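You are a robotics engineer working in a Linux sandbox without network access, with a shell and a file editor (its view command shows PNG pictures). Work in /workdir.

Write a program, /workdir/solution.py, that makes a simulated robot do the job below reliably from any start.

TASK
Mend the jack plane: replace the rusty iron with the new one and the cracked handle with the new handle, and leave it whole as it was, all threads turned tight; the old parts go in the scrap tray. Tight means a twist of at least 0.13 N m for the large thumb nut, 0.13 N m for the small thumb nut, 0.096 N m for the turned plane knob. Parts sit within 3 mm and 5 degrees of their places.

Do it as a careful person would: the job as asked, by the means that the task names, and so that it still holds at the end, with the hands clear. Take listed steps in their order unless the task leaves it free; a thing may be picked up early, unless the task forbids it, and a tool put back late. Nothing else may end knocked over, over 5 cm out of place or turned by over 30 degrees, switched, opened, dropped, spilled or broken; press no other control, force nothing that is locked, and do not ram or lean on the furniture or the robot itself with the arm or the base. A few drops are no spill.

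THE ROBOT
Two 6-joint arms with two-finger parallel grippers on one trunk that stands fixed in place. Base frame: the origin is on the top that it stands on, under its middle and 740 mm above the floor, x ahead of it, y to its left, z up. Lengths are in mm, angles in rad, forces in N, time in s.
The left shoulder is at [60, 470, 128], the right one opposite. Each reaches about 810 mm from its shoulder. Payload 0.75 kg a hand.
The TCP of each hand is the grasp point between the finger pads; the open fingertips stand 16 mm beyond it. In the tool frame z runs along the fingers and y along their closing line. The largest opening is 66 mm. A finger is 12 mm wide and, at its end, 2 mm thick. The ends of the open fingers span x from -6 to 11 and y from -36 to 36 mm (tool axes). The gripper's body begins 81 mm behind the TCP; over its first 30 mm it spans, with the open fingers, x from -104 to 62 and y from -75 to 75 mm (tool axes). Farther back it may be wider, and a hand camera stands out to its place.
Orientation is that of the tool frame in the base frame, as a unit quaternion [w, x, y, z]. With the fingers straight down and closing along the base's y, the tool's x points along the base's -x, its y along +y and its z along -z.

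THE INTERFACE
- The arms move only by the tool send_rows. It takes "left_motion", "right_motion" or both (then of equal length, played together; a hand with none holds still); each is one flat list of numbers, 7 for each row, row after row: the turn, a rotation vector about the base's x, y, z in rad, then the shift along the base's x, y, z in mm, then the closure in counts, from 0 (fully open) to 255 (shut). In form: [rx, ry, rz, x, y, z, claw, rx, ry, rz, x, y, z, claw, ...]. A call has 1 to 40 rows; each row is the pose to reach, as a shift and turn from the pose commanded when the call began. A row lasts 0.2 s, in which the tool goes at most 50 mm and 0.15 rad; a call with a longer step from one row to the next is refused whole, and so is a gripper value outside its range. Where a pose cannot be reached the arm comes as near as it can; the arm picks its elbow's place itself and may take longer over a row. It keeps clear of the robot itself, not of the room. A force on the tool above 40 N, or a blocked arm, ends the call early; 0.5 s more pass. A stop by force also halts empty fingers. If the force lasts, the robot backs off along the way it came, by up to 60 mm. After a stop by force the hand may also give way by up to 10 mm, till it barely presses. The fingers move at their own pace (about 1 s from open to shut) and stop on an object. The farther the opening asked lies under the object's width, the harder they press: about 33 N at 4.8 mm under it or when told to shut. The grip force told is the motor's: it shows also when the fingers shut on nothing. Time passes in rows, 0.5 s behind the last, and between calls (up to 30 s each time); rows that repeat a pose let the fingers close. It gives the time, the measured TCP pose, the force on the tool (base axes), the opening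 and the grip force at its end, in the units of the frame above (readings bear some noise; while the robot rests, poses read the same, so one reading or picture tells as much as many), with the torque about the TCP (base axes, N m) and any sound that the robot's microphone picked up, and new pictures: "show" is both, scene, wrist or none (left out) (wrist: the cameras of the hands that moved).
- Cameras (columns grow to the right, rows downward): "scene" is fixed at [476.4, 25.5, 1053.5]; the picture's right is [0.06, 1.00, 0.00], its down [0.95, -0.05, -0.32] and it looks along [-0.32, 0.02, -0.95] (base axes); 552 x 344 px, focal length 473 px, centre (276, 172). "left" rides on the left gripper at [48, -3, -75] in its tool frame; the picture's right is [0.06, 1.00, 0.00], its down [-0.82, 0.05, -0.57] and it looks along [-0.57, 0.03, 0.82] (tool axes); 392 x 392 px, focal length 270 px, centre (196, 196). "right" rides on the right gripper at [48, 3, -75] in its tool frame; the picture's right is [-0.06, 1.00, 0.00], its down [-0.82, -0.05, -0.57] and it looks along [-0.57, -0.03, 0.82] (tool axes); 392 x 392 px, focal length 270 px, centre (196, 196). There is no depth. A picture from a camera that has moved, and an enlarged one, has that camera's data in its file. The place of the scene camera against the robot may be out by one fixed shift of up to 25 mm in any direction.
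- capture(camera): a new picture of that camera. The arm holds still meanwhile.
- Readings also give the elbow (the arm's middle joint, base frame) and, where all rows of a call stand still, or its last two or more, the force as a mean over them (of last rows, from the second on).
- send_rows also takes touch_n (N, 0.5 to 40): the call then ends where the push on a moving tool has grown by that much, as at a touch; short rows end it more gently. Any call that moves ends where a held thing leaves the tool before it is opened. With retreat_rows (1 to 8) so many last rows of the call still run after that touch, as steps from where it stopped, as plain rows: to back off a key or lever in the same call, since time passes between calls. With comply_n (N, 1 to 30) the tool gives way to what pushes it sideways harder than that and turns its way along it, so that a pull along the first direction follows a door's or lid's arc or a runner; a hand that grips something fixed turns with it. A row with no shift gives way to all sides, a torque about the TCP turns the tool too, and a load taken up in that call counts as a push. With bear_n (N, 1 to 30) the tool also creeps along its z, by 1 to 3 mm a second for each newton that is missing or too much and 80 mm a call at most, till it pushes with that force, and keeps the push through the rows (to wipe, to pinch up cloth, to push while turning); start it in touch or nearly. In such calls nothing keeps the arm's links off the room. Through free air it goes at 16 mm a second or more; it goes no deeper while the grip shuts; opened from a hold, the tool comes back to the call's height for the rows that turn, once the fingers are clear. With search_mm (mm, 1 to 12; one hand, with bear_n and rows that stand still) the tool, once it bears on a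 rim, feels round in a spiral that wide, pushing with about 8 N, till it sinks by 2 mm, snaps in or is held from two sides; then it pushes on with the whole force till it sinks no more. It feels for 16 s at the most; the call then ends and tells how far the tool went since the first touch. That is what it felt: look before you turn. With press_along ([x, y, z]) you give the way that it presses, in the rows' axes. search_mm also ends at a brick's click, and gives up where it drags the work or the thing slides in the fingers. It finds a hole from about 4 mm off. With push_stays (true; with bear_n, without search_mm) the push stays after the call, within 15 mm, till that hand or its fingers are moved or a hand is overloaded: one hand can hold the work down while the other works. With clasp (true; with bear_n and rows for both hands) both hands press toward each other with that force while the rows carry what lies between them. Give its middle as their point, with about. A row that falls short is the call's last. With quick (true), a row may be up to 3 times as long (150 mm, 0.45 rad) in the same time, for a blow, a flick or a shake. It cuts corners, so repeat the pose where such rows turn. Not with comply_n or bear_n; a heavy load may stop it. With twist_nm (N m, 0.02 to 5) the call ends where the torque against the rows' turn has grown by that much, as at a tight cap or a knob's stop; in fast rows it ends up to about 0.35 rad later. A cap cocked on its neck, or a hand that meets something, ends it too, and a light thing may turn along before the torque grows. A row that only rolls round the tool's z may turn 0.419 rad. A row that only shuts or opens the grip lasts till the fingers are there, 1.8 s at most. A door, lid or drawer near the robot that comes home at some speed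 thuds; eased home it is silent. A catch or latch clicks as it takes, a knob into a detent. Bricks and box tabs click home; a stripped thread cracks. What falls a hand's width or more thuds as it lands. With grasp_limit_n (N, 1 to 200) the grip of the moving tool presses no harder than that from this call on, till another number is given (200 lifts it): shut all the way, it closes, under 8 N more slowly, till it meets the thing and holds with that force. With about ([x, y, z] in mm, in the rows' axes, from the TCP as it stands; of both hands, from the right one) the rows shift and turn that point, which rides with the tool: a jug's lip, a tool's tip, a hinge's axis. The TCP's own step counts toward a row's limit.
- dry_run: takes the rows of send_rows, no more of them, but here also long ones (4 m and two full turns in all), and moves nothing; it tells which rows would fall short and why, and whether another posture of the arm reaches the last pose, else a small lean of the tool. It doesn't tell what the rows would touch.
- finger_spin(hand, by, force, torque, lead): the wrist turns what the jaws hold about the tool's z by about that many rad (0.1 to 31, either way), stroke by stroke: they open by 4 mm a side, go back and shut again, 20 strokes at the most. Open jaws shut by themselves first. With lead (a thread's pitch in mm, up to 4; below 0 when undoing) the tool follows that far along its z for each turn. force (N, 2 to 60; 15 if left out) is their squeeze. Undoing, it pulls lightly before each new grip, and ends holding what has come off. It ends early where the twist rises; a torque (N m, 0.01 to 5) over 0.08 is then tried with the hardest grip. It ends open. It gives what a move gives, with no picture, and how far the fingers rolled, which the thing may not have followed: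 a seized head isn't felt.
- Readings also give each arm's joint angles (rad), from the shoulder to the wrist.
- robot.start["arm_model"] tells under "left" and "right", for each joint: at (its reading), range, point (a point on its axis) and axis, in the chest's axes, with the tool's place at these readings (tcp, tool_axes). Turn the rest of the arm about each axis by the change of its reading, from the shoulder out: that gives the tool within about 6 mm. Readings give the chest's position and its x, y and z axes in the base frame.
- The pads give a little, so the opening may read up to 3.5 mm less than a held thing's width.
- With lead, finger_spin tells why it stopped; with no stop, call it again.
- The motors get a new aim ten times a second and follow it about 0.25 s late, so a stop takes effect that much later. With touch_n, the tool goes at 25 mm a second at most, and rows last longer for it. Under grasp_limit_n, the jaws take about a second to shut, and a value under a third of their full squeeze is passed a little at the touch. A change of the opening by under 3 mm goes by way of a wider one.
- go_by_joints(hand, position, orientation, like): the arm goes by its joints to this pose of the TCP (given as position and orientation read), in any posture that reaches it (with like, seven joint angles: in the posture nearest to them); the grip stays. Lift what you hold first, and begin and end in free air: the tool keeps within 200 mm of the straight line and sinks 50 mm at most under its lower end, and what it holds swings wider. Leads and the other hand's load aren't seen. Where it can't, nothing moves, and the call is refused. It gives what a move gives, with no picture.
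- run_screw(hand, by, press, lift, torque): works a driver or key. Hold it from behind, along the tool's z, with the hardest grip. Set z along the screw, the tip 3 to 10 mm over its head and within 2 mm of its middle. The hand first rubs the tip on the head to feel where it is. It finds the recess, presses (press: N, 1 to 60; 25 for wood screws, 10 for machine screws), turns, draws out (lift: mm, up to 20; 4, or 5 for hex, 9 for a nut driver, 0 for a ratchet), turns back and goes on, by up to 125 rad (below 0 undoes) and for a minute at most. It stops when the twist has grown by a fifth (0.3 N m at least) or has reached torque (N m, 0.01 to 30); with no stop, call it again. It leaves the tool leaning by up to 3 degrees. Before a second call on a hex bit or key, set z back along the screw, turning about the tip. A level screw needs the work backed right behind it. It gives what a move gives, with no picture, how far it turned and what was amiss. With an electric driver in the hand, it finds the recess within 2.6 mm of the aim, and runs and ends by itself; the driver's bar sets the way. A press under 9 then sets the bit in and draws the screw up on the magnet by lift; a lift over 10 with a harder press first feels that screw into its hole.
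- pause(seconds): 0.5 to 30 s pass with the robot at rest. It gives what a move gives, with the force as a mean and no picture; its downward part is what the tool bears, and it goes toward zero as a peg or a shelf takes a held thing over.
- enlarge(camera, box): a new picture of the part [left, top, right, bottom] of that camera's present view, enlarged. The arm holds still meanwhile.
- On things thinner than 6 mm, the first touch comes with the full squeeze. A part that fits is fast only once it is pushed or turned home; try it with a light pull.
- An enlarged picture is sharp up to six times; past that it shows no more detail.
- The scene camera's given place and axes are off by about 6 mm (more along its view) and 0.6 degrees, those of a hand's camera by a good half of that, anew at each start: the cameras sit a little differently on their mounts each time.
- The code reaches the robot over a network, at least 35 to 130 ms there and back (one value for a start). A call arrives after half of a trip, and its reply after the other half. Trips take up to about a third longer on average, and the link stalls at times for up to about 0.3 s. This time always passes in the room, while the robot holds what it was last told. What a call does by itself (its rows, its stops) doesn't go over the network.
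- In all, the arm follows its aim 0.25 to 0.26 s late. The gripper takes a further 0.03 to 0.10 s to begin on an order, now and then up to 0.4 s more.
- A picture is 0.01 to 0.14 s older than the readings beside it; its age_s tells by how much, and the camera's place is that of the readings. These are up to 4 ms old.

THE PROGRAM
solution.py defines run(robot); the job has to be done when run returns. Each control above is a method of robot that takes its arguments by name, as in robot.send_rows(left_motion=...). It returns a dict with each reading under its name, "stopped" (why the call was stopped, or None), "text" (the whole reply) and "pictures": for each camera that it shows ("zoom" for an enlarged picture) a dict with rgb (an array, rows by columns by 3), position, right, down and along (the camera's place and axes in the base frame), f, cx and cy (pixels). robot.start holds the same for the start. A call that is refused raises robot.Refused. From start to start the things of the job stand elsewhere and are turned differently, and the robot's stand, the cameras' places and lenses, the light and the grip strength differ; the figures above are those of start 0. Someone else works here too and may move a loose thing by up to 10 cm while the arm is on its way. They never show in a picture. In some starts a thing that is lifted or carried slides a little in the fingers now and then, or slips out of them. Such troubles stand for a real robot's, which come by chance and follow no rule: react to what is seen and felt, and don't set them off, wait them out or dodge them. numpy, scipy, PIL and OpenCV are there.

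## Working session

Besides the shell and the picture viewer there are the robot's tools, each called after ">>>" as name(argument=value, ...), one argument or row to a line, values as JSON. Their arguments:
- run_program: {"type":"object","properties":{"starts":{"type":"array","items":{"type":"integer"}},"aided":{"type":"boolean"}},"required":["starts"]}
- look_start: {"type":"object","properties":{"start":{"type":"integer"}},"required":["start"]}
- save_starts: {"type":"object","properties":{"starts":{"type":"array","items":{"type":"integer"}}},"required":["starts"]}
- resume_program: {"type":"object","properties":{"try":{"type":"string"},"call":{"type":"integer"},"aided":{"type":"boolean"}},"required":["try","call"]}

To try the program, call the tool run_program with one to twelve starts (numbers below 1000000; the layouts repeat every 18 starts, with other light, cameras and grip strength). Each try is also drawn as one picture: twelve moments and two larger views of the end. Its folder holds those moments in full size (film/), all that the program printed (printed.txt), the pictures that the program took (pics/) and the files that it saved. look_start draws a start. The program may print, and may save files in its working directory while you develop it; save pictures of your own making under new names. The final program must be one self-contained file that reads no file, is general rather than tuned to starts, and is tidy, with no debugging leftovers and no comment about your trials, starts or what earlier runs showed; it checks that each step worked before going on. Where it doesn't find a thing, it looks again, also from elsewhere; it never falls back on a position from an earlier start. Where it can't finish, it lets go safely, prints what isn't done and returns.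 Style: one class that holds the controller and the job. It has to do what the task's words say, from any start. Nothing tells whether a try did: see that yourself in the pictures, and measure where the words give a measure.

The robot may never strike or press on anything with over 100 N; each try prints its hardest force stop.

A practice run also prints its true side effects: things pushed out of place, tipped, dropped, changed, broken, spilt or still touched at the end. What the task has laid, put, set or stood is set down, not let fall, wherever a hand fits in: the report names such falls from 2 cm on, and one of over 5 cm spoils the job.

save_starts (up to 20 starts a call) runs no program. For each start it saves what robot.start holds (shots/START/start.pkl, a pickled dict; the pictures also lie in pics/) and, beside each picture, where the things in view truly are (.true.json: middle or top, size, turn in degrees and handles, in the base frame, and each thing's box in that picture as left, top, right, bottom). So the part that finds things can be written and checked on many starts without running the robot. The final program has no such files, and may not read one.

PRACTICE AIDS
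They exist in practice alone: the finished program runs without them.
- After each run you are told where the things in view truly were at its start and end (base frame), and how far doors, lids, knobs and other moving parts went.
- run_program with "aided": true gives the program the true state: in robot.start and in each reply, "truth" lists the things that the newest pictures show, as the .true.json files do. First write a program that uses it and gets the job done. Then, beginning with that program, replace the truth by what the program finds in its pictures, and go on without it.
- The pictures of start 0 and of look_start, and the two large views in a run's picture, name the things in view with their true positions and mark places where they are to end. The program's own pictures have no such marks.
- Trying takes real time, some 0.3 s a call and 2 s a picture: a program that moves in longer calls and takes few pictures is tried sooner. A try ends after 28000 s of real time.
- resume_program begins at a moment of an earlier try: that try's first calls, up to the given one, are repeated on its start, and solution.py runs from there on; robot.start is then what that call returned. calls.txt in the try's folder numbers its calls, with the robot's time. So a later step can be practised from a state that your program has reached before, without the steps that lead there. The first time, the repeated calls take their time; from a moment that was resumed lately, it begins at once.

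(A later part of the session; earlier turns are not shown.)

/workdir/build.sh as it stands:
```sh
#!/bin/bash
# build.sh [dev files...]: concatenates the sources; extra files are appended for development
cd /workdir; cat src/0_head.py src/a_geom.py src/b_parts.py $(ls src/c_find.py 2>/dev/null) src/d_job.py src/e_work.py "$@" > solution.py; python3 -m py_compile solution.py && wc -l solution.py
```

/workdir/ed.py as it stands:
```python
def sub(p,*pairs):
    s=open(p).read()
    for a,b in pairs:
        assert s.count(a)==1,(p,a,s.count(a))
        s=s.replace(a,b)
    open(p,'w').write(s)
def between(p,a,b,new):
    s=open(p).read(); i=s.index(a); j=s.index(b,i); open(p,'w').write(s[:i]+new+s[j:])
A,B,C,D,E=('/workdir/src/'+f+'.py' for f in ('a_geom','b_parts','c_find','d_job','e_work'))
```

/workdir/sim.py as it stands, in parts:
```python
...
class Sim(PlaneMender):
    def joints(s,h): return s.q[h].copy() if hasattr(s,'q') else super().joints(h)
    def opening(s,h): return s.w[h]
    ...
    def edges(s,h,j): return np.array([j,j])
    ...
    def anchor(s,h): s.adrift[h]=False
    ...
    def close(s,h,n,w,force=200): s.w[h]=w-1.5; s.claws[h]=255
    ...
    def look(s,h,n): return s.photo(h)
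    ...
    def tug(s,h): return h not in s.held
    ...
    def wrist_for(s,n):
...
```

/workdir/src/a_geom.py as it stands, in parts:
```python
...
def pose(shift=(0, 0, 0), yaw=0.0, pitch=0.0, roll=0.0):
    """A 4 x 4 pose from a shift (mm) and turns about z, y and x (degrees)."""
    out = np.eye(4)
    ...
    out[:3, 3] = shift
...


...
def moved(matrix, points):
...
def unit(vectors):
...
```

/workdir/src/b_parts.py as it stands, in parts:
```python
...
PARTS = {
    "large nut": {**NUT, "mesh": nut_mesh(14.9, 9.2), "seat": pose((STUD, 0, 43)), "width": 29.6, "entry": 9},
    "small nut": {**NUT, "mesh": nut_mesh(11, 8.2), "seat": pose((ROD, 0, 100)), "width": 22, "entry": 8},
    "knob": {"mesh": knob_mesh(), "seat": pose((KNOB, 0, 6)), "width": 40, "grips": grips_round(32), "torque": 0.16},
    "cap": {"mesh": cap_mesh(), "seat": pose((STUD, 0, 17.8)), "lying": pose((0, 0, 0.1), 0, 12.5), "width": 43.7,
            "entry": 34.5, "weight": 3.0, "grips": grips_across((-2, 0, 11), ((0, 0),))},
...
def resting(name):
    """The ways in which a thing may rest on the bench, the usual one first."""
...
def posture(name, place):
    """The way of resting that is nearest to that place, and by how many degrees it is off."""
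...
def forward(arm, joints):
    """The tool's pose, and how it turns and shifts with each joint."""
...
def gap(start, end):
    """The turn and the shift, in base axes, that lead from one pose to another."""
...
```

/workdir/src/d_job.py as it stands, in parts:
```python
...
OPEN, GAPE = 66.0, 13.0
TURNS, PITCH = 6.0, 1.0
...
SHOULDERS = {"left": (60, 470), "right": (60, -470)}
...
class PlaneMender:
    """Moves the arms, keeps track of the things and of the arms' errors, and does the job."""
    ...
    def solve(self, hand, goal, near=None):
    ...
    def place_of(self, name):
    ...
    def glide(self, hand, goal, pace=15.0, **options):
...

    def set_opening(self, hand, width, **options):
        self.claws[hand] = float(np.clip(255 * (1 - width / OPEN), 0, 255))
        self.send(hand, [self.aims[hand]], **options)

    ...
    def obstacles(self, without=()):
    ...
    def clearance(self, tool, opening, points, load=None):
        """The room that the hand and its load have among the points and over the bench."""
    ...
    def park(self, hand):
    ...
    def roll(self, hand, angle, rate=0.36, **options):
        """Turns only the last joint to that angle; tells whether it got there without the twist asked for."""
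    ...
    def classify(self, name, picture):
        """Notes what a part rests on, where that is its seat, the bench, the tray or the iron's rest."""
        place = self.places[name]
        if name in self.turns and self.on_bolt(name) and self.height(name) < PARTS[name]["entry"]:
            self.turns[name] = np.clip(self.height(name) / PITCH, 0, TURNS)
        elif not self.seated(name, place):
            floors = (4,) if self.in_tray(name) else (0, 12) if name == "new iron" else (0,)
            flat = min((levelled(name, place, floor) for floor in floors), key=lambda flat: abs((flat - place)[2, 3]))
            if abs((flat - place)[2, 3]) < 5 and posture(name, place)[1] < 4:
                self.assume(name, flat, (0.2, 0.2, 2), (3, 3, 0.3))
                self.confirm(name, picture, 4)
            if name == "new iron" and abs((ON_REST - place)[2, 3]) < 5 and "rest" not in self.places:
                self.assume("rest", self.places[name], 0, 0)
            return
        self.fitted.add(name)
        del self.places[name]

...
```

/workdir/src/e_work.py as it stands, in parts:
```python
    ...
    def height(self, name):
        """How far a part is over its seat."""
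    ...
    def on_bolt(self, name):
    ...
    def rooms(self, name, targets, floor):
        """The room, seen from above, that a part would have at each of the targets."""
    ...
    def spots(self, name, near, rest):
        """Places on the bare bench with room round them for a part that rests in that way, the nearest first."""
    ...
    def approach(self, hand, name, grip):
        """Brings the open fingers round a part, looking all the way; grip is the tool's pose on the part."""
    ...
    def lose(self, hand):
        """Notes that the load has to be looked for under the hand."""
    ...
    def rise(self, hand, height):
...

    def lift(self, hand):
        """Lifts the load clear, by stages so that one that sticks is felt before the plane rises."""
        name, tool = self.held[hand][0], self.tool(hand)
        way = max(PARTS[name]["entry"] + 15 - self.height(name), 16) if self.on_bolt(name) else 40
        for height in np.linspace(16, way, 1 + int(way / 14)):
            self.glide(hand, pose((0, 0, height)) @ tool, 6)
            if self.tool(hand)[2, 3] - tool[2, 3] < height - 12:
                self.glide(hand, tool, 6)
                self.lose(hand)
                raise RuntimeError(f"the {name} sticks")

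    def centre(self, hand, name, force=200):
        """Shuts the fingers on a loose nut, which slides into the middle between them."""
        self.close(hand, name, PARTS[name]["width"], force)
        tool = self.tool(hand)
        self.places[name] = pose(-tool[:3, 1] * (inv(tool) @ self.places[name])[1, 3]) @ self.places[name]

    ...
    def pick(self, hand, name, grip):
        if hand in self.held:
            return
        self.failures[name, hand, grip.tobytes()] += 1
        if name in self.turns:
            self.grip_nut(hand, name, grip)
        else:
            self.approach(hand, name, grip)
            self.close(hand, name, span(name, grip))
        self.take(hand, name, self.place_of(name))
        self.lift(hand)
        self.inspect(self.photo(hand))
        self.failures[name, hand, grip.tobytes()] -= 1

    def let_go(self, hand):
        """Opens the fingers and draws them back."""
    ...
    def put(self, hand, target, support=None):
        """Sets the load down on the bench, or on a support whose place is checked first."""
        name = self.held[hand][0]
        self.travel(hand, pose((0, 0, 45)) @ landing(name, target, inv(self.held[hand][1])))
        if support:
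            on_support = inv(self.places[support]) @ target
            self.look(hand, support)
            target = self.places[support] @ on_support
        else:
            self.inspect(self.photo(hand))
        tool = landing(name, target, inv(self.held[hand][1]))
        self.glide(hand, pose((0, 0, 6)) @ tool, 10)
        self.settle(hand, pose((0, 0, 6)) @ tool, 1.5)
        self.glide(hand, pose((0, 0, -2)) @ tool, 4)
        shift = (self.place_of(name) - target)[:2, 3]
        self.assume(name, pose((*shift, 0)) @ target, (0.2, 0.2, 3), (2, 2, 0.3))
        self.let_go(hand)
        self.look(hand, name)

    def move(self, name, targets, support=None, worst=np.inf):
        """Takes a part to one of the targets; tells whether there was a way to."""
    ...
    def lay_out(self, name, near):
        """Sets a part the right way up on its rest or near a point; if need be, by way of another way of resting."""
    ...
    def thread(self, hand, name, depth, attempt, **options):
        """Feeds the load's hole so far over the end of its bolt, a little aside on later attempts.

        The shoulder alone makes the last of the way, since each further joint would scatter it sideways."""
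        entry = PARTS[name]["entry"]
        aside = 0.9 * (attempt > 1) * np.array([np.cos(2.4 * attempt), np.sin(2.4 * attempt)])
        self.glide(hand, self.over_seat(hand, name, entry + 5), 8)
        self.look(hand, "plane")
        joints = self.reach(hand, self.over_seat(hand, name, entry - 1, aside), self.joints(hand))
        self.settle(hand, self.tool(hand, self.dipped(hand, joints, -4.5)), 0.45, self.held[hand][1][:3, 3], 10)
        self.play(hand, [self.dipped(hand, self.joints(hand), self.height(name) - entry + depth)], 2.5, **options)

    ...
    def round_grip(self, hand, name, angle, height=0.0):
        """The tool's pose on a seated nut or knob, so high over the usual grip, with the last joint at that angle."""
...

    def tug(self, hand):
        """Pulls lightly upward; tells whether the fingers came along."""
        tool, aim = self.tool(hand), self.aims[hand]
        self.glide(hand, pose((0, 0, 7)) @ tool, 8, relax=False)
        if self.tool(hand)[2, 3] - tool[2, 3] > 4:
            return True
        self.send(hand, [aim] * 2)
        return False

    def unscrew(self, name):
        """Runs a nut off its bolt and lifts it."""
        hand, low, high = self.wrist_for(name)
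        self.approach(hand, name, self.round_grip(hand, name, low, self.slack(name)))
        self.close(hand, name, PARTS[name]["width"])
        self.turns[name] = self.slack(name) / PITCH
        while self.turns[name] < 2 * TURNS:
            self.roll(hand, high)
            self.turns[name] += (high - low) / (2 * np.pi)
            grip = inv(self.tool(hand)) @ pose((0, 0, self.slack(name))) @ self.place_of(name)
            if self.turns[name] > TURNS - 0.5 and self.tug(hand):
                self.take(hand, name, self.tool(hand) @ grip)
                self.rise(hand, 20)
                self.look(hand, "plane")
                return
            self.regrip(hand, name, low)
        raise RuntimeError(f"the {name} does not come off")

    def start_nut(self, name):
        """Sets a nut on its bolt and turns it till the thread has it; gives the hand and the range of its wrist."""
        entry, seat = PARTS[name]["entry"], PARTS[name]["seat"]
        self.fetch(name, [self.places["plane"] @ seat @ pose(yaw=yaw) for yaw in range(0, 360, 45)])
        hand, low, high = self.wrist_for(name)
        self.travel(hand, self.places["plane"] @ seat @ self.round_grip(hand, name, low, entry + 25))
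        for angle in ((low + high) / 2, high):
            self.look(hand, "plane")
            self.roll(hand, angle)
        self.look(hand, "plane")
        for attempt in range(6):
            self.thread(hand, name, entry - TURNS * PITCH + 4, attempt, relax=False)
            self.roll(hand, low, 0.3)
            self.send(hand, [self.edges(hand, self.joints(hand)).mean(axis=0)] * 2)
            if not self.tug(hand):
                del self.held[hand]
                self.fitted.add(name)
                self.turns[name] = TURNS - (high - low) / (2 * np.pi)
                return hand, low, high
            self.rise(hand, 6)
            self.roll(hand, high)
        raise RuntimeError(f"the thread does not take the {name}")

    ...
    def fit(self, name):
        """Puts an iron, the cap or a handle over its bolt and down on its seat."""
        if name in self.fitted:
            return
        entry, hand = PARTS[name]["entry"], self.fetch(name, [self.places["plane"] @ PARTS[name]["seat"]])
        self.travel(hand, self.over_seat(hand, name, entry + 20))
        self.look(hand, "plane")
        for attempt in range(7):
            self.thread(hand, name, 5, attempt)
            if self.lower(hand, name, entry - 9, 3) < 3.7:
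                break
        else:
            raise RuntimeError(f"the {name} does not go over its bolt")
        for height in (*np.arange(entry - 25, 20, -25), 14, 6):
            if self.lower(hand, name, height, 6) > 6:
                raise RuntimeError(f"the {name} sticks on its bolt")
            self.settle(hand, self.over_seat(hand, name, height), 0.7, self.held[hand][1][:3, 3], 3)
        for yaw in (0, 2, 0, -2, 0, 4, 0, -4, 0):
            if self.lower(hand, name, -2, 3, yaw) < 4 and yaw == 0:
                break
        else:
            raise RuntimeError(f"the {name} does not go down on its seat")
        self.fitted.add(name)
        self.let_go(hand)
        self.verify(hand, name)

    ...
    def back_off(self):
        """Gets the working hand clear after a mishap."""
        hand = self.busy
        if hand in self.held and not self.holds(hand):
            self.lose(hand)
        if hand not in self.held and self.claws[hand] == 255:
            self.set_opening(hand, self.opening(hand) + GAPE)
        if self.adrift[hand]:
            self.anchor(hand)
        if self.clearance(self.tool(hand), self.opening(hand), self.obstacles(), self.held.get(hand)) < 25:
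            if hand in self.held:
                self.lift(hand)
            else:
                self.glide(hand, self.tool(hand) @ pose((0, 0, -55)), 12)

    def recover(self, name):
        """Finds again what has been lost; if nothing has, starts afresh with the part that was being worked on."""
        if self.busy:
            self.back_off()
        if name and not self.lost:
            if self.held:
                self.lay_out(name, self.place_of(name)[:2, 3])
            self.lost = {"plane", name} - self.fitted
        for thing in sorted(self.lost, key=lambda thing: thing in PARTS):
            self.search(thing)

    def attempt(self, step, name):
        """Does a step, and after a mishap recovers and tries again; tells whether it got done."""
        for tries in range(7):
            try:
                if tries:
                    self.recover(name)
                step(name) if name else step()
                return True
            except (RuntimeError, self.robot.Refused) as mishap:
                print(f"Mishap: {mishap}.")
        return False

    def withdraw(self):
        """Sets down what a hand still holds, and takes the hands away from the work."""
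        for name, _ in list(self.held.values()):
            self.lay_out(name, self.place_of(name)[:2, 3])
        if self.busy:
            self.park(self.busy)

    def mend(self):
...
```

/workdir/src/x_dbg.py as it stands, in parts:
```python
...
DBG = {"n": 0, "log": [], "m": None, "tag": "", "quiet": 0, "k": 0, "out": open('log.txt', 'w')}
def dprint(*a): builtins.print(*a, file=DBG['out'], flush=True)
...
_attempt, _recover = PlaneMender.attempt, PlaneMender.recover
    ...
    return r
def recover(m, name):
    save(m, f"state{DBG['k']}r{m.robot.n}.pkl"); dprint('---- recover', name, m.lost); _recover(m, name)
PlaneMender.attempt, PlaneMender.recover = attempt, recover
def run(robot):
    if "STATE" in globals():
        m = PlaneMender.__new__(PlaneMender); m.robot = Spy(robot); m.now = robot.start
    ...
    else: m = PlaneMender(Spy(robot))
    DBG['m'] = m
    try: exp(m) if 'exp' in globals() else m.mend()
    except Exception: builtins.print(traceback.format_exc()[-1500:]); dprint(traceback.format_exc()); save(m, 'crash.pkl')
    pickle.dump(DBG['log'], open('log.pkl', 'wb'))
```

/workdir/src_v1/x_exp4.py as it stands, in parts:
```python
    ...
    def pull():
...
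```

```bash
cd /workdir && python3 - <<'EOF'
from ed import *
between(E,'    def lift(self, hand):','    def centre(','''    def pull(self, hand, goal, **options):
        """Takes the load up to the goal; tells, by the lag and the force, whether it came freely."""
        self.glide(hand, goal, 7, **options)
        return 1.5 * (goal - self.tool(hand))[2, 3] - self.now[hand + "_contact_force"][2] < 14

    def lift(self, hand):
        """Lifts the load along its bolt or away from what is near, by stages so that one that sticks is felt."""
        load, tool, points = self.held[hand], self.tool(hand), self.obstacles()

        def room(way):
            tools = [pose(share * way) @ tool for share in (0.4, 1)]
            if self.solve(hand, tools[1]) is None:
                return -np.inf
            return sum(min(self.clearance(tool, self.opening(hand), points, load), 10) for tool in tools)

        if self.on_bolt(load[0]):
            way = np.array([0, 0, max(PARTS[load[0]]["entry"] + 15 - self.height(load[0]), 16)])
        else:
            ways = [moved(pose(yaw=yaw), (aside, 0, 40)) for aside in (0, 15) for yaw in range(0, 360, 45)]
            way = max(ways, key=lambda way: room(way) - norm(way[:2]) / 5)
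        for share in np.linspace(16 / way[2], 1, 1 + int(way[2] / 14)):
            if not self.pull(hand, pose(share * way) @ tool):
                self.glide(hand, tool, 6)
                self.lose(hand)
                raise RuntimeError(f"the {load[0]} sticks")

''')
between(E,'    def tug(self, hand):','    def unscrew(','''    def tug(self, hand):
        """Pulls a nut lightly upward; tells whether it came free, and else goes back."""
        tool, aim = self.tool(hand), self.aims[hand]
        if all(self.pull(hand, pose((0, 0, height)) @ tool, relax=False) for height in (7, 15)):
            return True
        self.send(hand, [(self.aims[hand] + aim) / 2, aim, aim])
        return False

''')
sub(E,('''                self.rise(hand, 20)
                self.look(hand, "plane")''','''                self.rise(hand, 12)
                self.look(hand, "plane")'''),
('''        for attempt in range(6):
            self.thread(hand, name, entry - TURNS''','''        for attempt in range(9):
            self.thread(hand, name, entry - TURNS'''),
('''            self.send(hand, [self.edges(hand, self.joints(hand)).mean(axis=0)] * 2)
''','''            self.ease(hand)
'''),
('''            self.rise(hand, 6)
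''',''),
('''        for attempt in range(7):
            self.thread(hand, name, 5, attempt)''','''        for attempt in range(9):
            self.thread(hand, name, 5, attempt)'''),
('''        aside = 0.9 * (attempt > 1) * np.array([np.cos(2.4 * attempt), np.sin(2.4 * attempt)])
''','''        inward = unit(moved(inv(self.places["plane"]), (*SHOULDERS[hand], 0))[:2] - PARTS[name]["seat"][:2, 3])
        aside = 0.4 * inward + moved(pose(yaw=137 * attempt), (0.75 * np.sqrt(max(attempt - 1, 0)), 0, 0))[:2]
'''),
('''        self.glide(hand, pose((0, 0, -2)) @ tool, 4)
        shift''','''        self.glide(hand, pose((0, 0, -2)) @ tool, 4)
        self.ease(hand)
        shift'''),
('''        if self.clearance(self.tool(hand), self.opening(hand), self.obstacles(), self.held.get(hand)) < 25:
            if hand in self.held:
                self.lift(hand)
            else:
                self.glide(hand, self.tool(hand) @ pose((0, 0, -55)), 12)
''','''        if hand in self.held:
            self.lift(hand)
        elif self.clearance(self.tool(hand), self.opening(hand), self.obstacles()) < 25:
            self.glide(hand, self.tool(hand) @ pose((0, 0, -55)), 12)
'''),
('''    def recover(self, name):
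        """Finds again what has been lost; if nothing has, starts afresh with the part that was being worked on."""
''','''    def recover(self, name, tries):
        """Finds again what has been lost; if nothing has, starts afresh with the part that was being worked on."""
'''),
('''        for thing in sorted(self.lost, key=lambda thing: thing in PARTS):
''','''        for thing in sorted(self.lost | ({"plane"} if name and tries > 1 else set()), key=lambda thing: thing in PARTS):
'''),
('''                    self.recover(name)
''','''                    self.recover(name, tries)
'''),
('''            except (RuntimeError, self.robot.Refused) as mishap:''','''            except (RuntimeError, ValueError, LookupError, self.robot.Refused) as mishap:'''),
('''        for name, _ in list(self.held.values()):
            self.lay_out(name, self.place_of(name)[:2, 3])
        if self.busy:
            self.park(self.busy)
''','''        for hand, (name, _) in list(self.held.items()):
            if self.on_bolt(name) or not self.move(name, self.spots(name, self.tool(hand)[:2, 3], resting(name)[0])):
                while self.now[hand + "_contact_force"][2] < 6:
                    self.rise(hand, -8)
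                self.let_go(hand)
        if self.busy:
            self.park(self.busy)
'''))
sub(D,('''    def set_opening(self, hand, width, **options):''','''    def ease(self, hand):
        """Lets the arm stay where it has got to, so that it no longer presses."""
        self.send(hand, [self.edges(hand, self.joints(hand)).mean(axis=0)] * 2)

    def set_opening(self, hand, width, **options):'''),
('''            if abs((flat - place)[2, 3]) < 5 and posture(name, place)[1] < 4:''',
'''            alone = self.rooms(name, [flat], 1)[0] > 4
            if abs((flat - place)[2, 3]) < 5 + 3 * alone and posture(name, place)[1] < 4 + 11 * alone:'''))
sub('src/x_dbg.py',('''def recover(m, name):''','''def recover(m, name, tries=1):'''),('_recover(m, name)','_recover(m, name, tries)'),
("""    except Exception: builtins""","""    except Exception: builtins"""),
("""    try: exp(m) if 'exp' in globals() else m.mend()
""","""    try:
        exp(m) if 'exp' in globals() else m.mend()
        if 'after' in globals(): after(m)
"""))
EOF
cat > src/x_drop.py <<'EOF'


_send = PlaneMender.send
def send(m, hand, aims, **o):
    if 'rng' not in DBG: DBG['rng'] = np.random.default_rng(int(abs(sum(m.robot.start['pictures']['scene']['position'])) * 100)); DBG['drops'] = []
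    rng = DBG['rng']
    if hand in m.held and len(aims) > 14 and not o and m.held[hand][0] not in DBG['drops'] and len(DBG['drops']) < DROPS and not m.on_bolt(m.held[hand][0]) and norm((m.tool(hand, aims[-1]) - m.tool(hand))[:2, 3]) > 40 and rng.random() < CHANCE:
        k = rng.integers(4, len(aims) - 4); name = m.held[hand][0]; DBG['drops'].append(name)
        origin = forward(m.arms[hand], m.aims[hand])[0]; w = 255 * (1 - (m.opening(hand) + 8) / 66)
        if k > 34: _send(m, hand, aims[:k - 10]); aims = aims[k - 10:]; k = 10; origin = forward(m.arms[hand], m.aims[hand])[0]
        rows = [np.r_[gap(origin, forward(m.arms[hand], a)[0]), 255 if i < k - 2 else w] for i, a in enumerate(aims[:k + 3])]
        m.now = m.robot.send_rows(**{hand + '_motion': np.ravel(rows).tolist()}); m.aims[hand] = aims[k + 2]
        _send(m, hand, [m.aims[hand]])
        raise RuntimeError(f"INJECTED drop of {name} from {m.place_of(name)[:3, 3].round()}")
    return _send(m, hand, aims, **o)
PlaneMender.send = send
DROPS, CHANCE = 3, 0.3
EOF
cat > src/x_probe.py <<'EOF'


def after(m):
    for name in ("large nut", "small nut"):
        if name not in m.fitted: continue
        DBG['part'] = name
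        hand, low, high = m.wrist_for(name)
        m.approach(hand, name, m.round_grip(hand, name, 0.3))
        m.close(hand, name, PARTS[name]["width"])
        j0, out = m.joints(hand)[5], []
        for k in range(40):
            m.roll(hand, m.aims[hand][5] - 0.008); t = (m.joints(hand)[5] - m.aims[hand][5]) * 10.4
            out.append(f"{1000 * (j0 - m.joints(hand)[5]):.0f}:{t:.2f}/{m.now[hand + '_torque'][2]:.2f}")
            if t > 0.27: break
        dprint('PROBE', name, ' '.join(out))
        m.set_opening(hand, PARTS[name]["width"] + GAPE); m.anchor(hand); m.rise(hand, 40)
    m.park(m.busy)
EOF
./build.sh src/x_dbg.py src/x_drop.py src/x_probe.py && python3 sim.py 7 15 | cut -c1-300
```

```text
1873 solution.py
7 1028s cpu19 l@r4.0 lan:r0>(200,-20) cac:r0>(-40,-170) rui:l12>(-20,230) nei:r0>(112,-6) cac:r12>(112,-7) lan:r0>(112,-7) l@r4.0 s@r5.8 smn:r0>(200,-95) crh:l20>(85,215) neh:r0>(104,-120) smn:r0>(104,-120) s@r5.8 k@l5.8
15 1138s cpu29 neh:l10>(60,155) neh:l45>(60,155) l@l5.8 lan:l0>(220,55) cac:l0>(260,155) rui:r12>(220,-230) nei:l0>(136,76) cac:l12>(136,76) lan:l0>(136,76) l@l5.8 s@l5.8 smn:l0>(240,155) crh:l0>(220,-20) crh:r20>(160,-245) neh:l0>(159,188) smn:l0>(159,188) s@l5.8 k@r4.0
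```

>>> run_program(
  starts=[108,109,110,111,112,113,114,115,116,117,118,119],
  aided=true,
)

```text
start 108: the program ran to its end; ended at 1692 s after 764 calls; force stops 0; side effects: none; picture: runs/028_start108/film.png
truly, at the start (base frame, mm): jack plane middle [164.0, -20.0, 54.0], turned 113.0 degrees; new iron middle [243.0, 322.0, 14.0], turned 75.0 degrees; lever cap middle [173.0, -41.0, 26.0], turned 113.0 degrees; new handle middle [53.0, 199.0, 47.0], turned -3.0 degrees; turned plane knob middle [212.0, -130.0, 32.0], turned 113.0 degrees; large thumb nut middle [171.0, -35.0, 50.0], turned 113.0 degrees; small thumb nut middle [126.0, 70.0, 107.0], turned 113.0 degrees; rusty iron middle [171.0, -35.0, 16.0], turned 113.0 degrees; cracked handle middle [126.0, 70.0, 53.0], turned 113.0 degrees; scrap top [210.0, -280.0, 4.0], turned 90.0 degrees; scrap tray middle [210.0, -280.0, 14.0], turned 90.0 degrees; iron rest middle [214.0, 330.0, 6.0], turned 75.0 degrees
truly, at the end (base frame, mm): jack plane middle [164.0, -19.0, 54.0], turned 111.0 degrees; new iron middle [170.0, -35.0, 16.0], turned 111.0 degrees; lever cap middle [173.0, -39.0, 26.0], turned 111.0 degrees; new handle middle [128.0, 73.0, 53.0], turned 111.0 degrees; turned plane knob middle [207.0, -130.0, 32.0], turned 111.0 degrees; large thumb nut middle [169.0, -34.0, 50.0], turned -144.0 degrees; small thumb nut middle [128.0, 73.0, 107.0], turned 85.0 degrees; rusty iron middle [152.0, -282.0, 6.0], turned 90.0 degrees; cracked handle middle [257.0, -239.0, 51.0], turned -179.0 degrees; scrap top [210.0, -280.0, 4.0], turned 90.0 degrees; iron rest middle [214.0, 330.0, 6.0], turned 75.0 degrees; scrap tray middle [210.0, -280.0, 14.0], turned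 90.0 degrees
[291] Mishap: INJECTED drop of large nut from [305.  -8.  50.].
[660] The plane is mended.

start 109: the program ran to its end; ended at 2039 s after 950 calls; force stops 0; side effects: none; picture: runs/028_start109/film.png
truly, at the start (base frame, mm): jack plane middle [103.0, 66.0, 54.0], turned 95.0 degrees; new iron middle [254.0, 254.0, 14.0], turned 120.0 degrees; lever cap middle [105.0, 43.0, 26.0], turned 95.0 degrees; new handle middle [218.0, 258.0, 28.0], turned -143.0 degrees; turned plane knob middle [113.0, -54.0, 32.0], turned 95.0 degrees; large thumb nut middle [104.0, 50.0, 50.0], turned 95.0 degrees; small thumb nut middle [95.0, 163.0, 107.0], turned 95.0 degrees; rusty iron middle [104.0, 49.0, 16.0], turned 95.0 degrees; cracked handle middle [95.0, 163.0, 53.0], turned 95.0 degrees; scrap top [160.0, -230.0, 4.0], turned 90.0 degrees; iron rest middle [228.0, 239.0, 6.0], turned 120.0 degrees; scrap tray middle [160.0, -230.0, 14.0], turned 90.0 degrees
truly, at the end (base frame, mm): jack plane middle [101.0, 73.0, 54.0], turned 95.0 degrees; new iron middle [103.0, 56.0, 16.0], turned 95.0 degrees; lever cap middle [103.0, 50.0, 26.0], turned 94.0 degrees; new handle middle [92.0, 171.0, 53.0], turned 95.0 degrees; turned plane knob middle [111.0, -46.0, 32.0], turned 95.0 degrees; large thumb nut middle [102.0, 57.0, 50.0], turned 69.0 degrees; small thumb nut middle [93.0, 171.0, 107.0], turned -105.0 degrees; rusty iron middle [206.0, -230.0, 6.0], turned 90.0 degrees; cracked handle middle [116.0, -188.0, 51.0], turned 0.0 degrees; scrap top [160.0, -230.0, 4.0], turned 90.0 degrees; iron rest middle [228.0, 239.0, 6.0], turned 120.0 degrees; scrap tray middle [160.0, -230.0, 14.0], turned 90.0 degrees
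[90] Mishap: INJECTED drop of new handle from [185. 298. 141.].
[96] Mishap: the left arm fell short of its way.
[125] Mishap: the new handle is not where it was.
[154] Mishap: the new handle is not where it was.
[613] Mishap: the left arm stopped in row 4 (left hand): the held thing left the tool; the commanded pose is now the measured one.
[845] The plane is mended.

start 110: the program ran to its end; ended at 1937 s after 800 calls; force stops 0; side effects: pl tote old on the floor; pl tote old was dropped, not set down; picture: runs/028_start110/film.png
truly, at the start (base frame, mm): jack plane middle [161.0, 28.0, 54.0], turned 111.0 degrees; new iron middle [262.0, 318.0, 14.0], turned 107.0 degrees; lever cap middle [170.0, 7.0, 26.0], turned 111.0 degrees; new handle middle [33.0, 146.0, 47.0], turned -96.0 degrees; turned plane knob middle [205.0, -84.0, 32.0], turned 111.0 degrees; large thumb nut middle [167.0, 13.0, 50.0], turned 111.0 degrees; small thumb nut middle [125.0, 119.0, 107.0], turned 111.0 degrees; rusty iron middle [167.0, 13.0, 16.0], turned 111.0 degrees; cracked handle middle [125.0, 119.0, 53.0], turned 111.0 degrees; scrap top [160.0, -230.0, 4.0], turned 90.0 degrees; scrap tray middle [160.0, -230.0, 14.0], turned 90.0 degrees; iron rest middle [233.0, 309.0, 6.0], turned 107.0 degrees
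truly, at the end (base frame, mm): jack plane middle [160.0, 33.0, 54.0], turned 110.0 degrees; new iron middle [166.0, 16.0, 16.0], turned 110.0 degrees; lever cap middle [167.0, 10.0, 26.0], turned 109.0 degrees; new handle middle [33.0, 146.0, 47.0], turned -96.0 degrees; turned plane knob middle [200.0, -80.0, 32.0], turned 110.0 degrees; large thumb nut middle [165.0, 18.0, 50.0], turned 90.0 degrees; small thumb nut middle [199.0, 178.0, 7.0], turned 60.0 degrees; rusty iron middle [222.0, -230.0, 6.0], turned 90.0 degrees; scrap top [160.0, -230.0, 4.0], turned 90.0 degrees; iron rest middle [233.0, 309.0, 6.0], turned 107.0 degrees; scrap tray middle [160.0, -230.0, 14.0], turned 90.0 degrees
[336] Mishap: INJECTED drop of large nut from [193.  69.  67.].
[557] Mishap: INJECTED drop of cracked handle from [308. -36.  71.].
[608] Mishap: the cracked handle is not to be found.
[663] Mishap: the cracked handle is not to be found.
[686] Mishap: the left arm has no clear way.
[706] Mishap: the left arm has no clear way.
[726] Mishap: the left arm has no clear way.
[746] Mishap: the left arm has no clear way.
[746] Mishap: the left arm has no clear way.
[746] Mishap: the left arm has no clear way.
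[746] Mishap: the left arm has no clear way.
[746] Mishap: the left arm has no clear way.
[746] Mishap: the left arm has no clear way.
[746] Mishap: the left arm has no clear way.
[746] Mishap: the left arm has no clear way.
[746] Not done: scrap cracked handle, fit new handle, screw on small nut, screw on knob.

start 111: the program ran to its end; ended at 1020 s after 453 calls; force stops 0; side effects: none; picture: runs/028_start111/film.png
truly, at the start (base frame, mm): jack plane middle [145.0, 60.0, 54.0], turned 100.0 degrees; new iron middle [213.0, 352.0, 14.0], turned 101.0 degrees; lever cap middle [149.0, 38.0, 26.0], turned 100.0 degrees; new handle middle [274.0, 29.0, 47.0], turned 114.0 degrees; turned plane knob middle [166.0, -58.0, 32.0], turned 100.0 degrees; large thumb nut middle [147.0, 44.0, 50.0], turned 100.0 degrees; small thumb nut middle [127.0, 156.0, 107.0], turned 100.0 degrees; rusty iron middle [148.0, 43.0, 16.0], turned 100.0 degrees; cracked handle middle [127.0, 156.0, 53.0], turned 100.0 degrees; iron rest middle [184.0, 346.0, 6.0], turned 101.0 degrees; scrap tray middle [160.0, -230.0, 14.0], turned 90.0 degrees
truly, at the end (base frame, mm): jack plane middle [144.0, 63.0, 54.0], turned 100.0 degrees; new iron middle [147.0, 45.0, 16.0], turned 100.0 degrees; lever cap middle [76.0, 69.0, 22.0], turned 92.0 degrees; new handle middle [274.0, 29.0, 47.0], turned 114.0 degrees; turned plane knob middle [165.0, -56.0, 32.0], turned 100.0 degrees; large thumb nut middle [233.0, 130.0, 7.0], turned 66.0 degrees; small thumb nut middle [127.0, 159.0, 107.0], turned 89.0 degrees; rusty iron middle [223.0, -229.0, 6.0], turned 90.0 degrees; cracked handle middle [127.0, 159.0, 53.0], turned 100.0 degrees; scrap top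 [160.0, -230.0, 4.0], turned 90.0 degrees; iron rest middle [184.0, 346.0, 6.0], turned 101.0 degrees; scrap tray middle [160.0, -230.0, 14.0], turned 90.0 degrees
[270] Mishap: INJECTED drop of cap from [147.  51. 126.].
[281] Mishap: there is no way to set the cap down.
[301] Mishap: there is no way to set the cap down.
[335] Mishap: there is no way to set the cap down.
[355] Mishap: there is no way to set the cap down.
[375] Mishap: there is no way to set the cap down.
[395] Mishap: there is no way to set the cap down.
[396] Not done: fit cap, screw on large nut, set aside small nut, scrap cracked handle, fit new handle, screw on small nut, screw on knob.

start 112: the program ran to its end; ended at 1798 s after 812 calls; force stops 0; side effects: none; picture: runs/028_start112/film.png
truly, at the start (base frame, mm): jack plane middle [154.0, 81.0, 54.0], turned 73.0 degrees; new iron middle [241.0, 388.0, 14.0], turned 96.0 degrees; lever cap middle [148.0, 59.0, 26.0], turned 73.0 degrees; new handle middle [-23.0, 178.0, 47.0], turned 81.0 degrees; turned plane knob middle [120.0, -34.0, 32.0], turned 73.0 degrees; large thumb nut middle [149.0, 65.0, 50.0], turned 73.0 degrees; small thumb nut middle [182.0, 174.0, 107.0], turned 73.0 degrees; rusty iron middle [149.0, 65.0, 16.0], turned 73.0 degrees; cracked handle middle [182.0, 174.0, 53.0], turned 73.0 degrees; scrap top [160.0, -230.0, 4.0], turned 90.0 degrees; iron rest middle [211.0, 385.0, 6.0], turned 96.0 degrees; scrap tray middle [160.0, -230.0, 14.0], turned 90.0 degrees
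truly, at the end (base frame, mm): jack plane middle [154.0, 77.0, 54.0], turned 73.0 degrees; new iron middle [149.0, 60.0, 16.0], turned 73.0 degrees; lever cap middle [148.0, 54.0, 26.0], turned 73.0 degrees; new handle middle [182.0, 171.0, 53.0], turned 73.0 degrees; turned plane knob middle [119.0, -38.0, 32.0], turned 73.0 degrees; large thumb nut middle [149.0, 62.0, 50.0], turned -67.0 degrees; small thumb nut middle [182.0, 171.0, 107.0], turned 48.0 degrees; rusty iron middle [222.0, -230.0, 6.0], turned 90.0 degrees; cracked handle middle [161.0, -243.0, 51.0], turned 90.0 degrees; scrap top [160.0, -230.0, 4.0], turned 90.0 degrees; iron rest middle [211.0, 385.0, 6.0], turned 96.0 degrees; scrap tray middle [160.0, -230.0, 14.0], turned 90.0 degrees
[238] Mishap: INJECTED drop of cap from [105. 117. 125.].
[318] Mishap: INJECTED drop of large nut from [219.  45.  70.].
[333] Mishap: the large nut is not where it was.
[706] The plane is mended.

start 113: the program ran to its end; ended at 3528 s after 1443 calls; force stops 0; side effects: none; picture: runs/028_start113/film.png
truly, at the start (base frame, mm): jack plane middle [136.0, 35.0, 54.0], turned 94.0 degrees; new iron middle [227.0, 298.0, 14.0], turned 101.0 degrees; lever cap middle [137.0, 12.0, 26.0], turned 94.0 degrees; new handle middle [39.0, 89.0, 47.0], turned 176.0 degrees; turned plane knob middle [143.0, -85.0, 32.0], turned 94.0 degrees; large thumb nut middle [137.0, 19.0, 50.0], turned 94.0 degrees; small thumb nut middle [130.0, 132.0, 107.0], turned 94.0 degrees; rusty iron middle [137.0, 18.0, 16.0], turned 94.0 degrees; cracked handle middle [130.0, 132.0, 53.0], turned 94.0 degrees; scrap top [160.0, -230.0, 4.0], turned 90.0 degrees; iron rest middle [197.0, 293.0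, 6.0], turned 101.0 degrees; scrap tray middle [160.0, -230.0, 14.0], turned 90.0 degrees
truly, at the end (base frame, mm): jack plane middle [135.0, 48.0, 54.0], turned 93.0 degrees; new iron middle [137.0, 32.0, 16.0], turned -86.0 degrees; lever cap middle [136.0, 25.0, 26.0], turned 93.0 degrees; new handle middle [39.0, 89.0, 47.0], turned 176.0 degrees; turned plane knob middle [142.0, -72.0, 32.0], turned 93.0 degrees; large thumb nut middle [136.0, 32.0, 50.0], turned 138.0 degrees; small thumb nut middle [41.0, 173.0, 7.0], turned -58.0 degrees; rusty iron middle [114.0, -228.0, 6.0], turned 90.0 degrees; cracked handle middle [247.0, -259.0, 35.0], turned -91.0 degrees; scrap top [160.0, -230.0, 4.0], turned 90.0 degrees; iron rest middle [198.0, 292.0, 6.0], turned 100.0 degrees; scrap tray middle [160.0, -230.0, 14.0], turned 90.0 degrees
[151] Mishap: the left arm stopped in row 14 (left hand): the held thing left the tool; the commanded pose is now the measured one.
[235] Mishap: INJECTED drop of new iron from [140.  19.  75.].
[400] Mishap: the new iron does not go over its bolt.
[535] Mishap: the new iron sticks on its bolt.
[691] Mishap: the new iron sticks on its bolt.
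[1067] Mishap: INJECTED drop of cracked handle from [ 229. -246.   50.].
[1114] Mishap: the cracked handle is not to be found.
[1170] Mishap: the cracked handle is not to be found.
[1223] Mishap: the cracked handle is not to be found.
[1276] Mishap: the cracked handle is not to be found.
[1332] Mishap: the cracked handle is not to be found.
[1388] Mishap: the cracked handle is not to be found.
[1390] Not done: scrap cracked handle, fit new handle, screw on small nut, screw on knob.

start 114: the program ran to its end; ended at 917 s after 329 calls; force stops 0; side effects: pl iron on the floor; picture: runs/028_start114/film.png
truly, at the start (base frame, mm): jack plane middle [133.0, 35.0, 54.0], turned 104.0 degrees; new iron middle [266.0, 297.0, 14.0], turned 75.0 degrees; lever cap middle [138.0, 13.0, 26.0], turned 104.0 degrees; new handle middle [269.0, 170.0, 47.0], turned -165.0 degrees; turned plane knob middle [161.0, -82.0, 32.0], turned 104.0 degrees; large thumb nut middle [137.0, 19.0, 50.0], turned 104.0 degrees; small thumb nut middle [110.0, 130.0, 107.0], turned 104.0 degrees; rusty iron middle [137.0, 18.0, 16.0], turned 104.0 degrees; cracked handle middle [110.0, 130.0, 53.0], turned 104.0 degrees; scrap top [160.0, -230.0, 4.0], turned 90.0 degrees; scrap tray middle [160.0, -230.0, 14.0], turned 90.0 degrees; iron rest middle [237.0, 305.0, 6.0], turned 75.0 degrees
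truly, at the end (base frame, mm): jack plane middle [132.0, 37.0, 54.0], turned 103.0 degrees; lever cap middle [276.0, -30.0, 9.0], turned 89.0 degrees; new handle middle [265.0, 166.0, 47.0], turned -166.0 degrees; turned plane knob middle [160.0, -80.0, 32.0], turned 103.0 degrees; large thumb nut middle [216.0, 51.0, 7.0], turned 103.0 degrees; small thumb nut middle [110.0, 132.0, 107.0], turned 103.0 degrees; rusty iron middle [218.0, -227.0, 6.0], turned -90.0 degrees; cracked handle middle [110.0, 132.0, 53.0], turned 103.0 degrees; scrap top [160.0, -230.0, 4.0], turned 90.0 degrees; plane leaflet middle [-201.0, -75.0, 133.0], turned 84.0 degrees; scrap tray middle [160.0, -230.0, 14.0], turned 90.0 degrees; iron rest middle [244.0, 242.0, 6.0], turned 77.0 degrees
[207] Mishap: INJECTED drop of new iron from [251. 148. 151.].
[268] Mishap: the new iron is not to be found.
[324] Mishap: the right arm has no clear way.
[325] Mishap: the right arm has no clear way.
[326] Mishap: the right arm has no clear way.
[327] Mishap: the right arm has no clear way.
[328] Mishap: the right arm has no clear way.
[328] Mishap: the right arm has no clear way.
[328] Mishap: the right arm has no clear way.
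[328] Mishap: the right arm has no clear way.
[328] Mishap: the right arm has no clear way.
[328] Mishap: the right arm has no clear way.
[328] Mishap: the right arm has no clear way.
[328] Mishap: the right arm has no clear way.
[328] Not done: fit new iron, fit cap, screw on large nut, set aside small nut, scrap cracked handle, fit new handle, screw on small nut, screw on knob.
Traceback (most recent call last):
  File "solution.py", line 1837, in run
    if 'after' in globals(): after(m)
                             ~~~~~^^^
  File "solution.py", line 1864, in after
    m.approach(hand, name, m.round_grip(hand, name, 0.3))
    ~~~~~~~~~~^^^^^^^^^^^^^^^^^^^^^^^^^^^^^^^^^^^^^^^^^^^
  File "solution.py", line 1344, in approach
    self.travel(hand, self.place_of(name) @ grip @ pose((0, 0, -70)))
    ~~~~~~~~~~~^^^^^^^^^^^^^^^^^^^^^^^^^^^^^^^^^^^^^^^^^^^^^^^^^^^^^^
  File "solution.py", line 1787, in g
    r = f(self, *a, **k)
  File "solution.py", line 869, in travel
    self.park(self.busy)
    ~~~~~~~~~^^^^^^^^^^^
  File "solution.py", line 909, in park
    self.travel(hand, PARKED[hand])
    ~~~~~~~~~~~^^^^^^^^^^^^^^^^^^^^
  File "solution.py", line 1787, in g
    r = f(self, *a, **k)
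  File "solution.py", line 903, in travel
    raise RuntimeError(f"the {hand} arm has no clear way")
RuntimeError: the right arm has no clear way

start 115: the program ran to its end; ended at 1568 s after 748 calls; force stops 0; side effects: none; picture: runs/028_start115/film.png
truly, at the start (base frame, mm): jack plane middle [111.0, -23.0, 54.0], turned -94.0 degrees; new iron middle [36.0, -264.0, 14.0], turned -114.0 degrees; lever cap middle [113.0, -1.0, 26.0], turned -94.0 degrees; new handle middle [208.0, -319.0, 47.0], turned 31.0 degrees; turned plane knob middle [120.0, 96.0, 32.0], turned -94.0 degrees; large thumb nut middle [113.0, -7.0, 50.0], turned -94.0 degrees; small thumb nut middle [104.0, -121.0, 107.0], turned -94.0 degrees; rusty iron middle [113.0, -7.0, 16.0], turned -94.0 degrees; cracked handle middle [104.0, -121.0, 53.0], turned -94.0 degrees; scrap top [40.0, 230.0, 4.0], turned -90.0 degrees; plane leaflet middle [333.0, 23.0, 133.0], turned -90.0 degrees; iron rest middle [63.0, -277.0, 6.0], turned -114.0 degrees; scrap tray middle [40.0, 230.0, 14.0], turned -90.0 degrees
truly, at the end (base frame, mm): jack plane middle [112.0, -31.0, 54.0], turned -96.0 degrees; new iron middle [114.0, -13.0, 16.0], turned -96.0 degrees; lever cap middle [114.0, -7.0, 26.0], turned -96.0 degrees; new handle middle [102.0, -128.0, 53.0], turned -96.0 degrees; turned plane knob middle [124.0, 89.0, 32.0], turned -96.0 degrees; large thumb nut middle [113.0, -15.0, 50.0], turned 129.0 degrees; small thumb nut middle [102.0, -128.0, 107.0], turned 140.0 degrees; rusty iron middle [-22.0, 232.0, 6.0], turned -90.0 degrees; cracked handle middle [84.0, 211.0, 51.0], turned 180.0 degrees; scrap top [40.0, 230.0, 4.0], turned -90.0 degrees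; iron rest middle [63.0, -277.0, 6.0], turned -114.0 degrees
[662] The plane is mended.

start 116: the program ran to its end; ended at 935 s after 411 calls; force stops 0; side effects: none; picture: runs/028_start116/film.png
truly, at the start (base frame, mm): jack plane middle [135.0, 18.0, 54.0], turned 102.0 degrees; new iron middle [242.0, 252.0, 14.0], turned 69.0 degrees; lever cap middle [140.0, -4.0, 26.0], turned 102.0 degrees; new handle middle [275.0, -43.0, 47.0], turned 35.0 degrees; turned plane knob middle [160.0, -100.0, 32.0], turned 102.0 degrees; large thumb nut middle [139.0, 2.0, 50.0], turned 102.0 degrees; small thumb nut middle [116.0, 114.0, 107.0], turned 102.0 degrees; rusty iron middle [139.0, 1.0, 16.0], turned 102.0 degrees; cracked handle middle [116.0, 114.0, 53.0], turned 102.0 degrees; scrap top [210.0, -280.0, 4.0], turned 90.0 degrees; scrap tray middle [210.0, -280.0, 14.0], turned 90.0 degrees; iron rest middle [214.0, 263.0, 6.0], turned 69.0 degrees
truly, at the end (base frame, mm): jack plane middle [135.0, 20.0, 54.0], turned 101.0 degrees; new iron middle [139.0, 3.0, 16.0], turned 102.0 degrees; lever cap middle [204.0, 7.0, 15.0], turned 115.0 degrees; new handle middle [275.0, -43.0, 47.0], turned 35.0 degrees; turned plane knob middle [159.0, -98.0, 32.0], turned 101.0 degrees; large thumb nut middle [212.0, 55.0, 9.0], turned 110.0 degrees; small thumb nut middle [116.0, 116.0, 107.0], turned 88.0 degrees; rusty iron middle [272.0, -279.0, 6.0], turned -90.0 degrees; cracked handle middle [116.0, 116.0, 53.0], turned 101.0 degrees; scrap top [210.0, -280.0, 4.0], turned 90.0 degrees; scrap tray middle [210.0, -280.0, 14.0], turned 90.0 degrees; iron rest middle [214.0, 263.0, 6.0], turned 69.0 degrees
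[238] Mishap: INJECTED drop of cap from [142.   2.  75.].
[250] Mishap: there is no way to set the cap down.
[270] Mishap: there is no way to set the cap down.
[297] Mishap: there is no way to set the cap down.
[317] Mishap: there is no way to set the cap down.
[337] Mishap: there is no way to set the cap down.
[357] Mishap: there is no way to set the cap down.
[358] Not done: fit cap, screw on large nut, set aside small nut, scrap cracked handle, fit new handle, screw on small nut, screw on knob.

start 117: the program ran to its end; ended at 1756 s after 808 calls; force stops 0; side effects: none; picture: runs/028_start117/film.png
truly, at the start (base frame, mm): jack plane middle [161.0, 48.0, 54.0], turned 75.0 degrees; new iron middle [186.0, 310.0, 14.0], turned 72.0 degrees; lever cap middle [155.0, 26.0, 26.0], turned 75.0 degrees; new handle middle [2.0, 132.0, 47.0], turned -26.0 degrees; turned plane knob middle [130.0, -68.0, 32.0], turned 75.0 degrees; large thumb nut middle [157.0, 33.0, 50.0], turned 75.0 degrees; small thumb nut middle [187.0, 143.0, 107.0], turned 75.0 degrees; rusty iron middle [157.0, 32.0, 16.0], turned 75.0 degrees; cracked handle middle [187.0, 143.0, 53.0], turned 75.0 degrees; scrap top [160.0, -230.0, 4.0], turned 90.0 degrees; iron rest middle [158.0, 319.0, 6.0], turned 72.0 degrees; scrap tray middle [160.0, -230.0, 14.0], turned 90.0 degrees
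truly, at the end (base frame, mm): jack plane middle [159.0, 58.0, 54.0], turned 71.0 degrees; new iron middle [152.0, 41.0, 16.0], turned 71.0 degrees; lever cap middle [150.0, 36.0, 26.0], turned 71.0 degrees; new handle middle [191.0, 150.0, 53.0], turned 70.0 degrees; turned plane knob middle [119.0, -56.0, 32.0], turned 71.0 degrees; large thumb nut middle [153.0, 43.0, 50.0], turned -70.0 degrees; small thumb nut middle [191.0, 150.0, 107.0], turned -167.0 degrees; rusty iron middle [100.0, -229.0, 6.0], turned 90.0 degrees; cracked handle middle [206.0, -189.0, 51.0], turned 0.0 degrees; scrap top [160.0, -230.0, 4.0], turned 90.0 degrees; iron rest middle [168.0, 366.0, 6.0], turned 115.0 degrees; scrap tray middle [160.0, -230.0, 14.0], turned 90.0 degrees
[217] Mishap: INJECTED drop of new iron from [206. 238. 165.].
[587] Mishap: the small nut is not where it was.
[700] The plane is mended.

start 118: the program ran to its end; ended at 1765 s after 790 calls; force stops 0; side effects: none; picture: runs/028_start118/film.png
truly, at the start (base frame, mm): jack plane middle [169.0, 76.0, 54.0], turned 87.0 degrees; new iron middle [267.0, 362.0, 14.0], turned 101.0 degrees; lever cap middle [168.0, 53.0, 26.0], turned 87.0 degrees; new handle middle [48.0, 234.0, 47.0], turned 34.0 degrees; turned plane knob middle [164.0, -44.0, 32.0], turned 87.0 degrees; large thumb nut middle [168.0, 60.0, 50.0], turned 87.0 degrees; small thumb nut middle [174.0, 174.0, 107.0], turned 87.0 degrees; rusty iron middle [168.0, 59.0, 16.0], turned 87.0 degrees; cracked handle middle [174.0, 174.0, 53.0], turned 87.0 degrees; scrap top [160.0, -230.0, 4.0], turned 90.0 degrees; iron rest middle [237.0, 356.0, 6.0], turned 101.0 degrees; scrap tray middle [160.0,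 -230.0, 14.0], turned 90.0 degrees
truly, at the end (base frame, mm): jack plane middle [171.0, 87.0, 54.0], turned 85.0 degrees; new iron middle [170.0, 69.0, 16.0], turned 85.0 degrees; lever cap middle [169.0, 63.0, 26.0], turned 85.0 degrees; new handle middle [180.0, 184.0, 53.0], turned 85.0 degrees; turned plane knob middle [160.0, -33.0, 32.0], turned 85.0 degrees; large thumb nut middle [169.0, 71.0, 50.0], turned 92.0 degrees; small thumb nut middle [180.0, 184.0, 107.0], turned 47.0 degrees; rusty iron middle [203.0, -232.0, 6.0], turned 91.0 degrees; cracked handle middle [114.0, -187.0, 51.0], turned -1.0 degrees; scrap top [160.0, -230.0, 4.0], turned 90.0 degrees; iron rest middle [237.0, 356.0, 6.0], turned 101.0 degrees; scrap tray middle [160.0, -230.0, 14.0], turned 90.0 degrees
[244] Mishap: INJECTED drop of cap from [121.  85. 124.].
[264] Mishap: the left arm stopped in row 9 (left hand): the held thing left the tool; the commanded pose is now the measured one.
[687] The plane is mended.

start 119: the program ran to its end; ended at 2466 s after 901 calls; force stops 0; side effects: none; picture: runs/028_start119/film.png
truly, at the start (base frame, mm): jack plane middle [150.0, 79.0, 54.0], turned 78.0 degrees; new iron middle [183.0, 350.0, 14.0], turned 108.0 degrees; lever cap middle [145.0, 57.0, 26.0], turned 78.0 degrees; new handle middle [20.0, 242.0, 47.0], turned -101.0 degrees; turned plane knob middle [125.0, -39.0, 32.0], turned 78.0 degrees; large thumb nut middle [147.0, 63.0, 50.0], turned 78.0 degrees; small thumb nut middle [171.0, 174.0, 107.0], turned 78.0 degrees; rusty iron middle [147.0, 62.0, 16.0], turned 78.0 degrees; cracked handle middle [171.0, 174.0, 53.0], turned 78.0 degrees; iron rest middle [154.0, 341.0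, 6.0], turned 108.0 degrees; scrap tray middle [160.0, -230.0, 14.0], turned 90.0 degrees
truly, at the end (base frame, mm): jack plane middle [151.0, 87.0, 54.0], turned 76.0 degrees; new iron middle [147.0, 70.0, 16.0], turned 76.0 degrees; lever cap middle [146.0, 64.0, 26.0], turned 76.0 degrees; new handle middle [20.0, 242.0, 47.0], turned -101.0 degrees; turned plane knob middle [122.0, -29.0, 32.0], turned 76.0 degrees; large thumb nut middle [147.0, 71.0, 50.0], turned 50.0 degrees; small thumb nut middle [94.0, 204.0, 7.0], turned -21.0 degrees; rusty iron middle [224.0, -230.0, 6.0], turned 90.0 degrees; cracked handle middle [172.0, -239.0, 19.0], turned -148.0 degrees; scrap top [161.0, -230.0, 4.0], turned 90.0 degrees; iron rest middle [155.0, 341.0, 6.0], turned 108.0 degrees; scrap tray middle [161.0, -230.0, 14.0], turned 90.0 degrees
[178] Mishap: the right arm stopped in row 8 (right hand): the held thing left the tool; the commanded pose is now the measured one.
[536] Mishap: INJECTED drop of cracked handle from [ 174. -206.   68.].
[585] Mishap: the cracked handle is not to be found.
[636] Mishap: the cracked handle is not to be found.
[687] Mishap: the cracked handle is not to be found.
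[752] Mishap: the cracked handle is not to be found.
[810] Mishap: the cracked handle is not to be found.
[864] Mishap: the cracked handle is not to be found.
[865] Not done: scrap cracked handle, fit new handle, screw on small nut, screw on knob.
```

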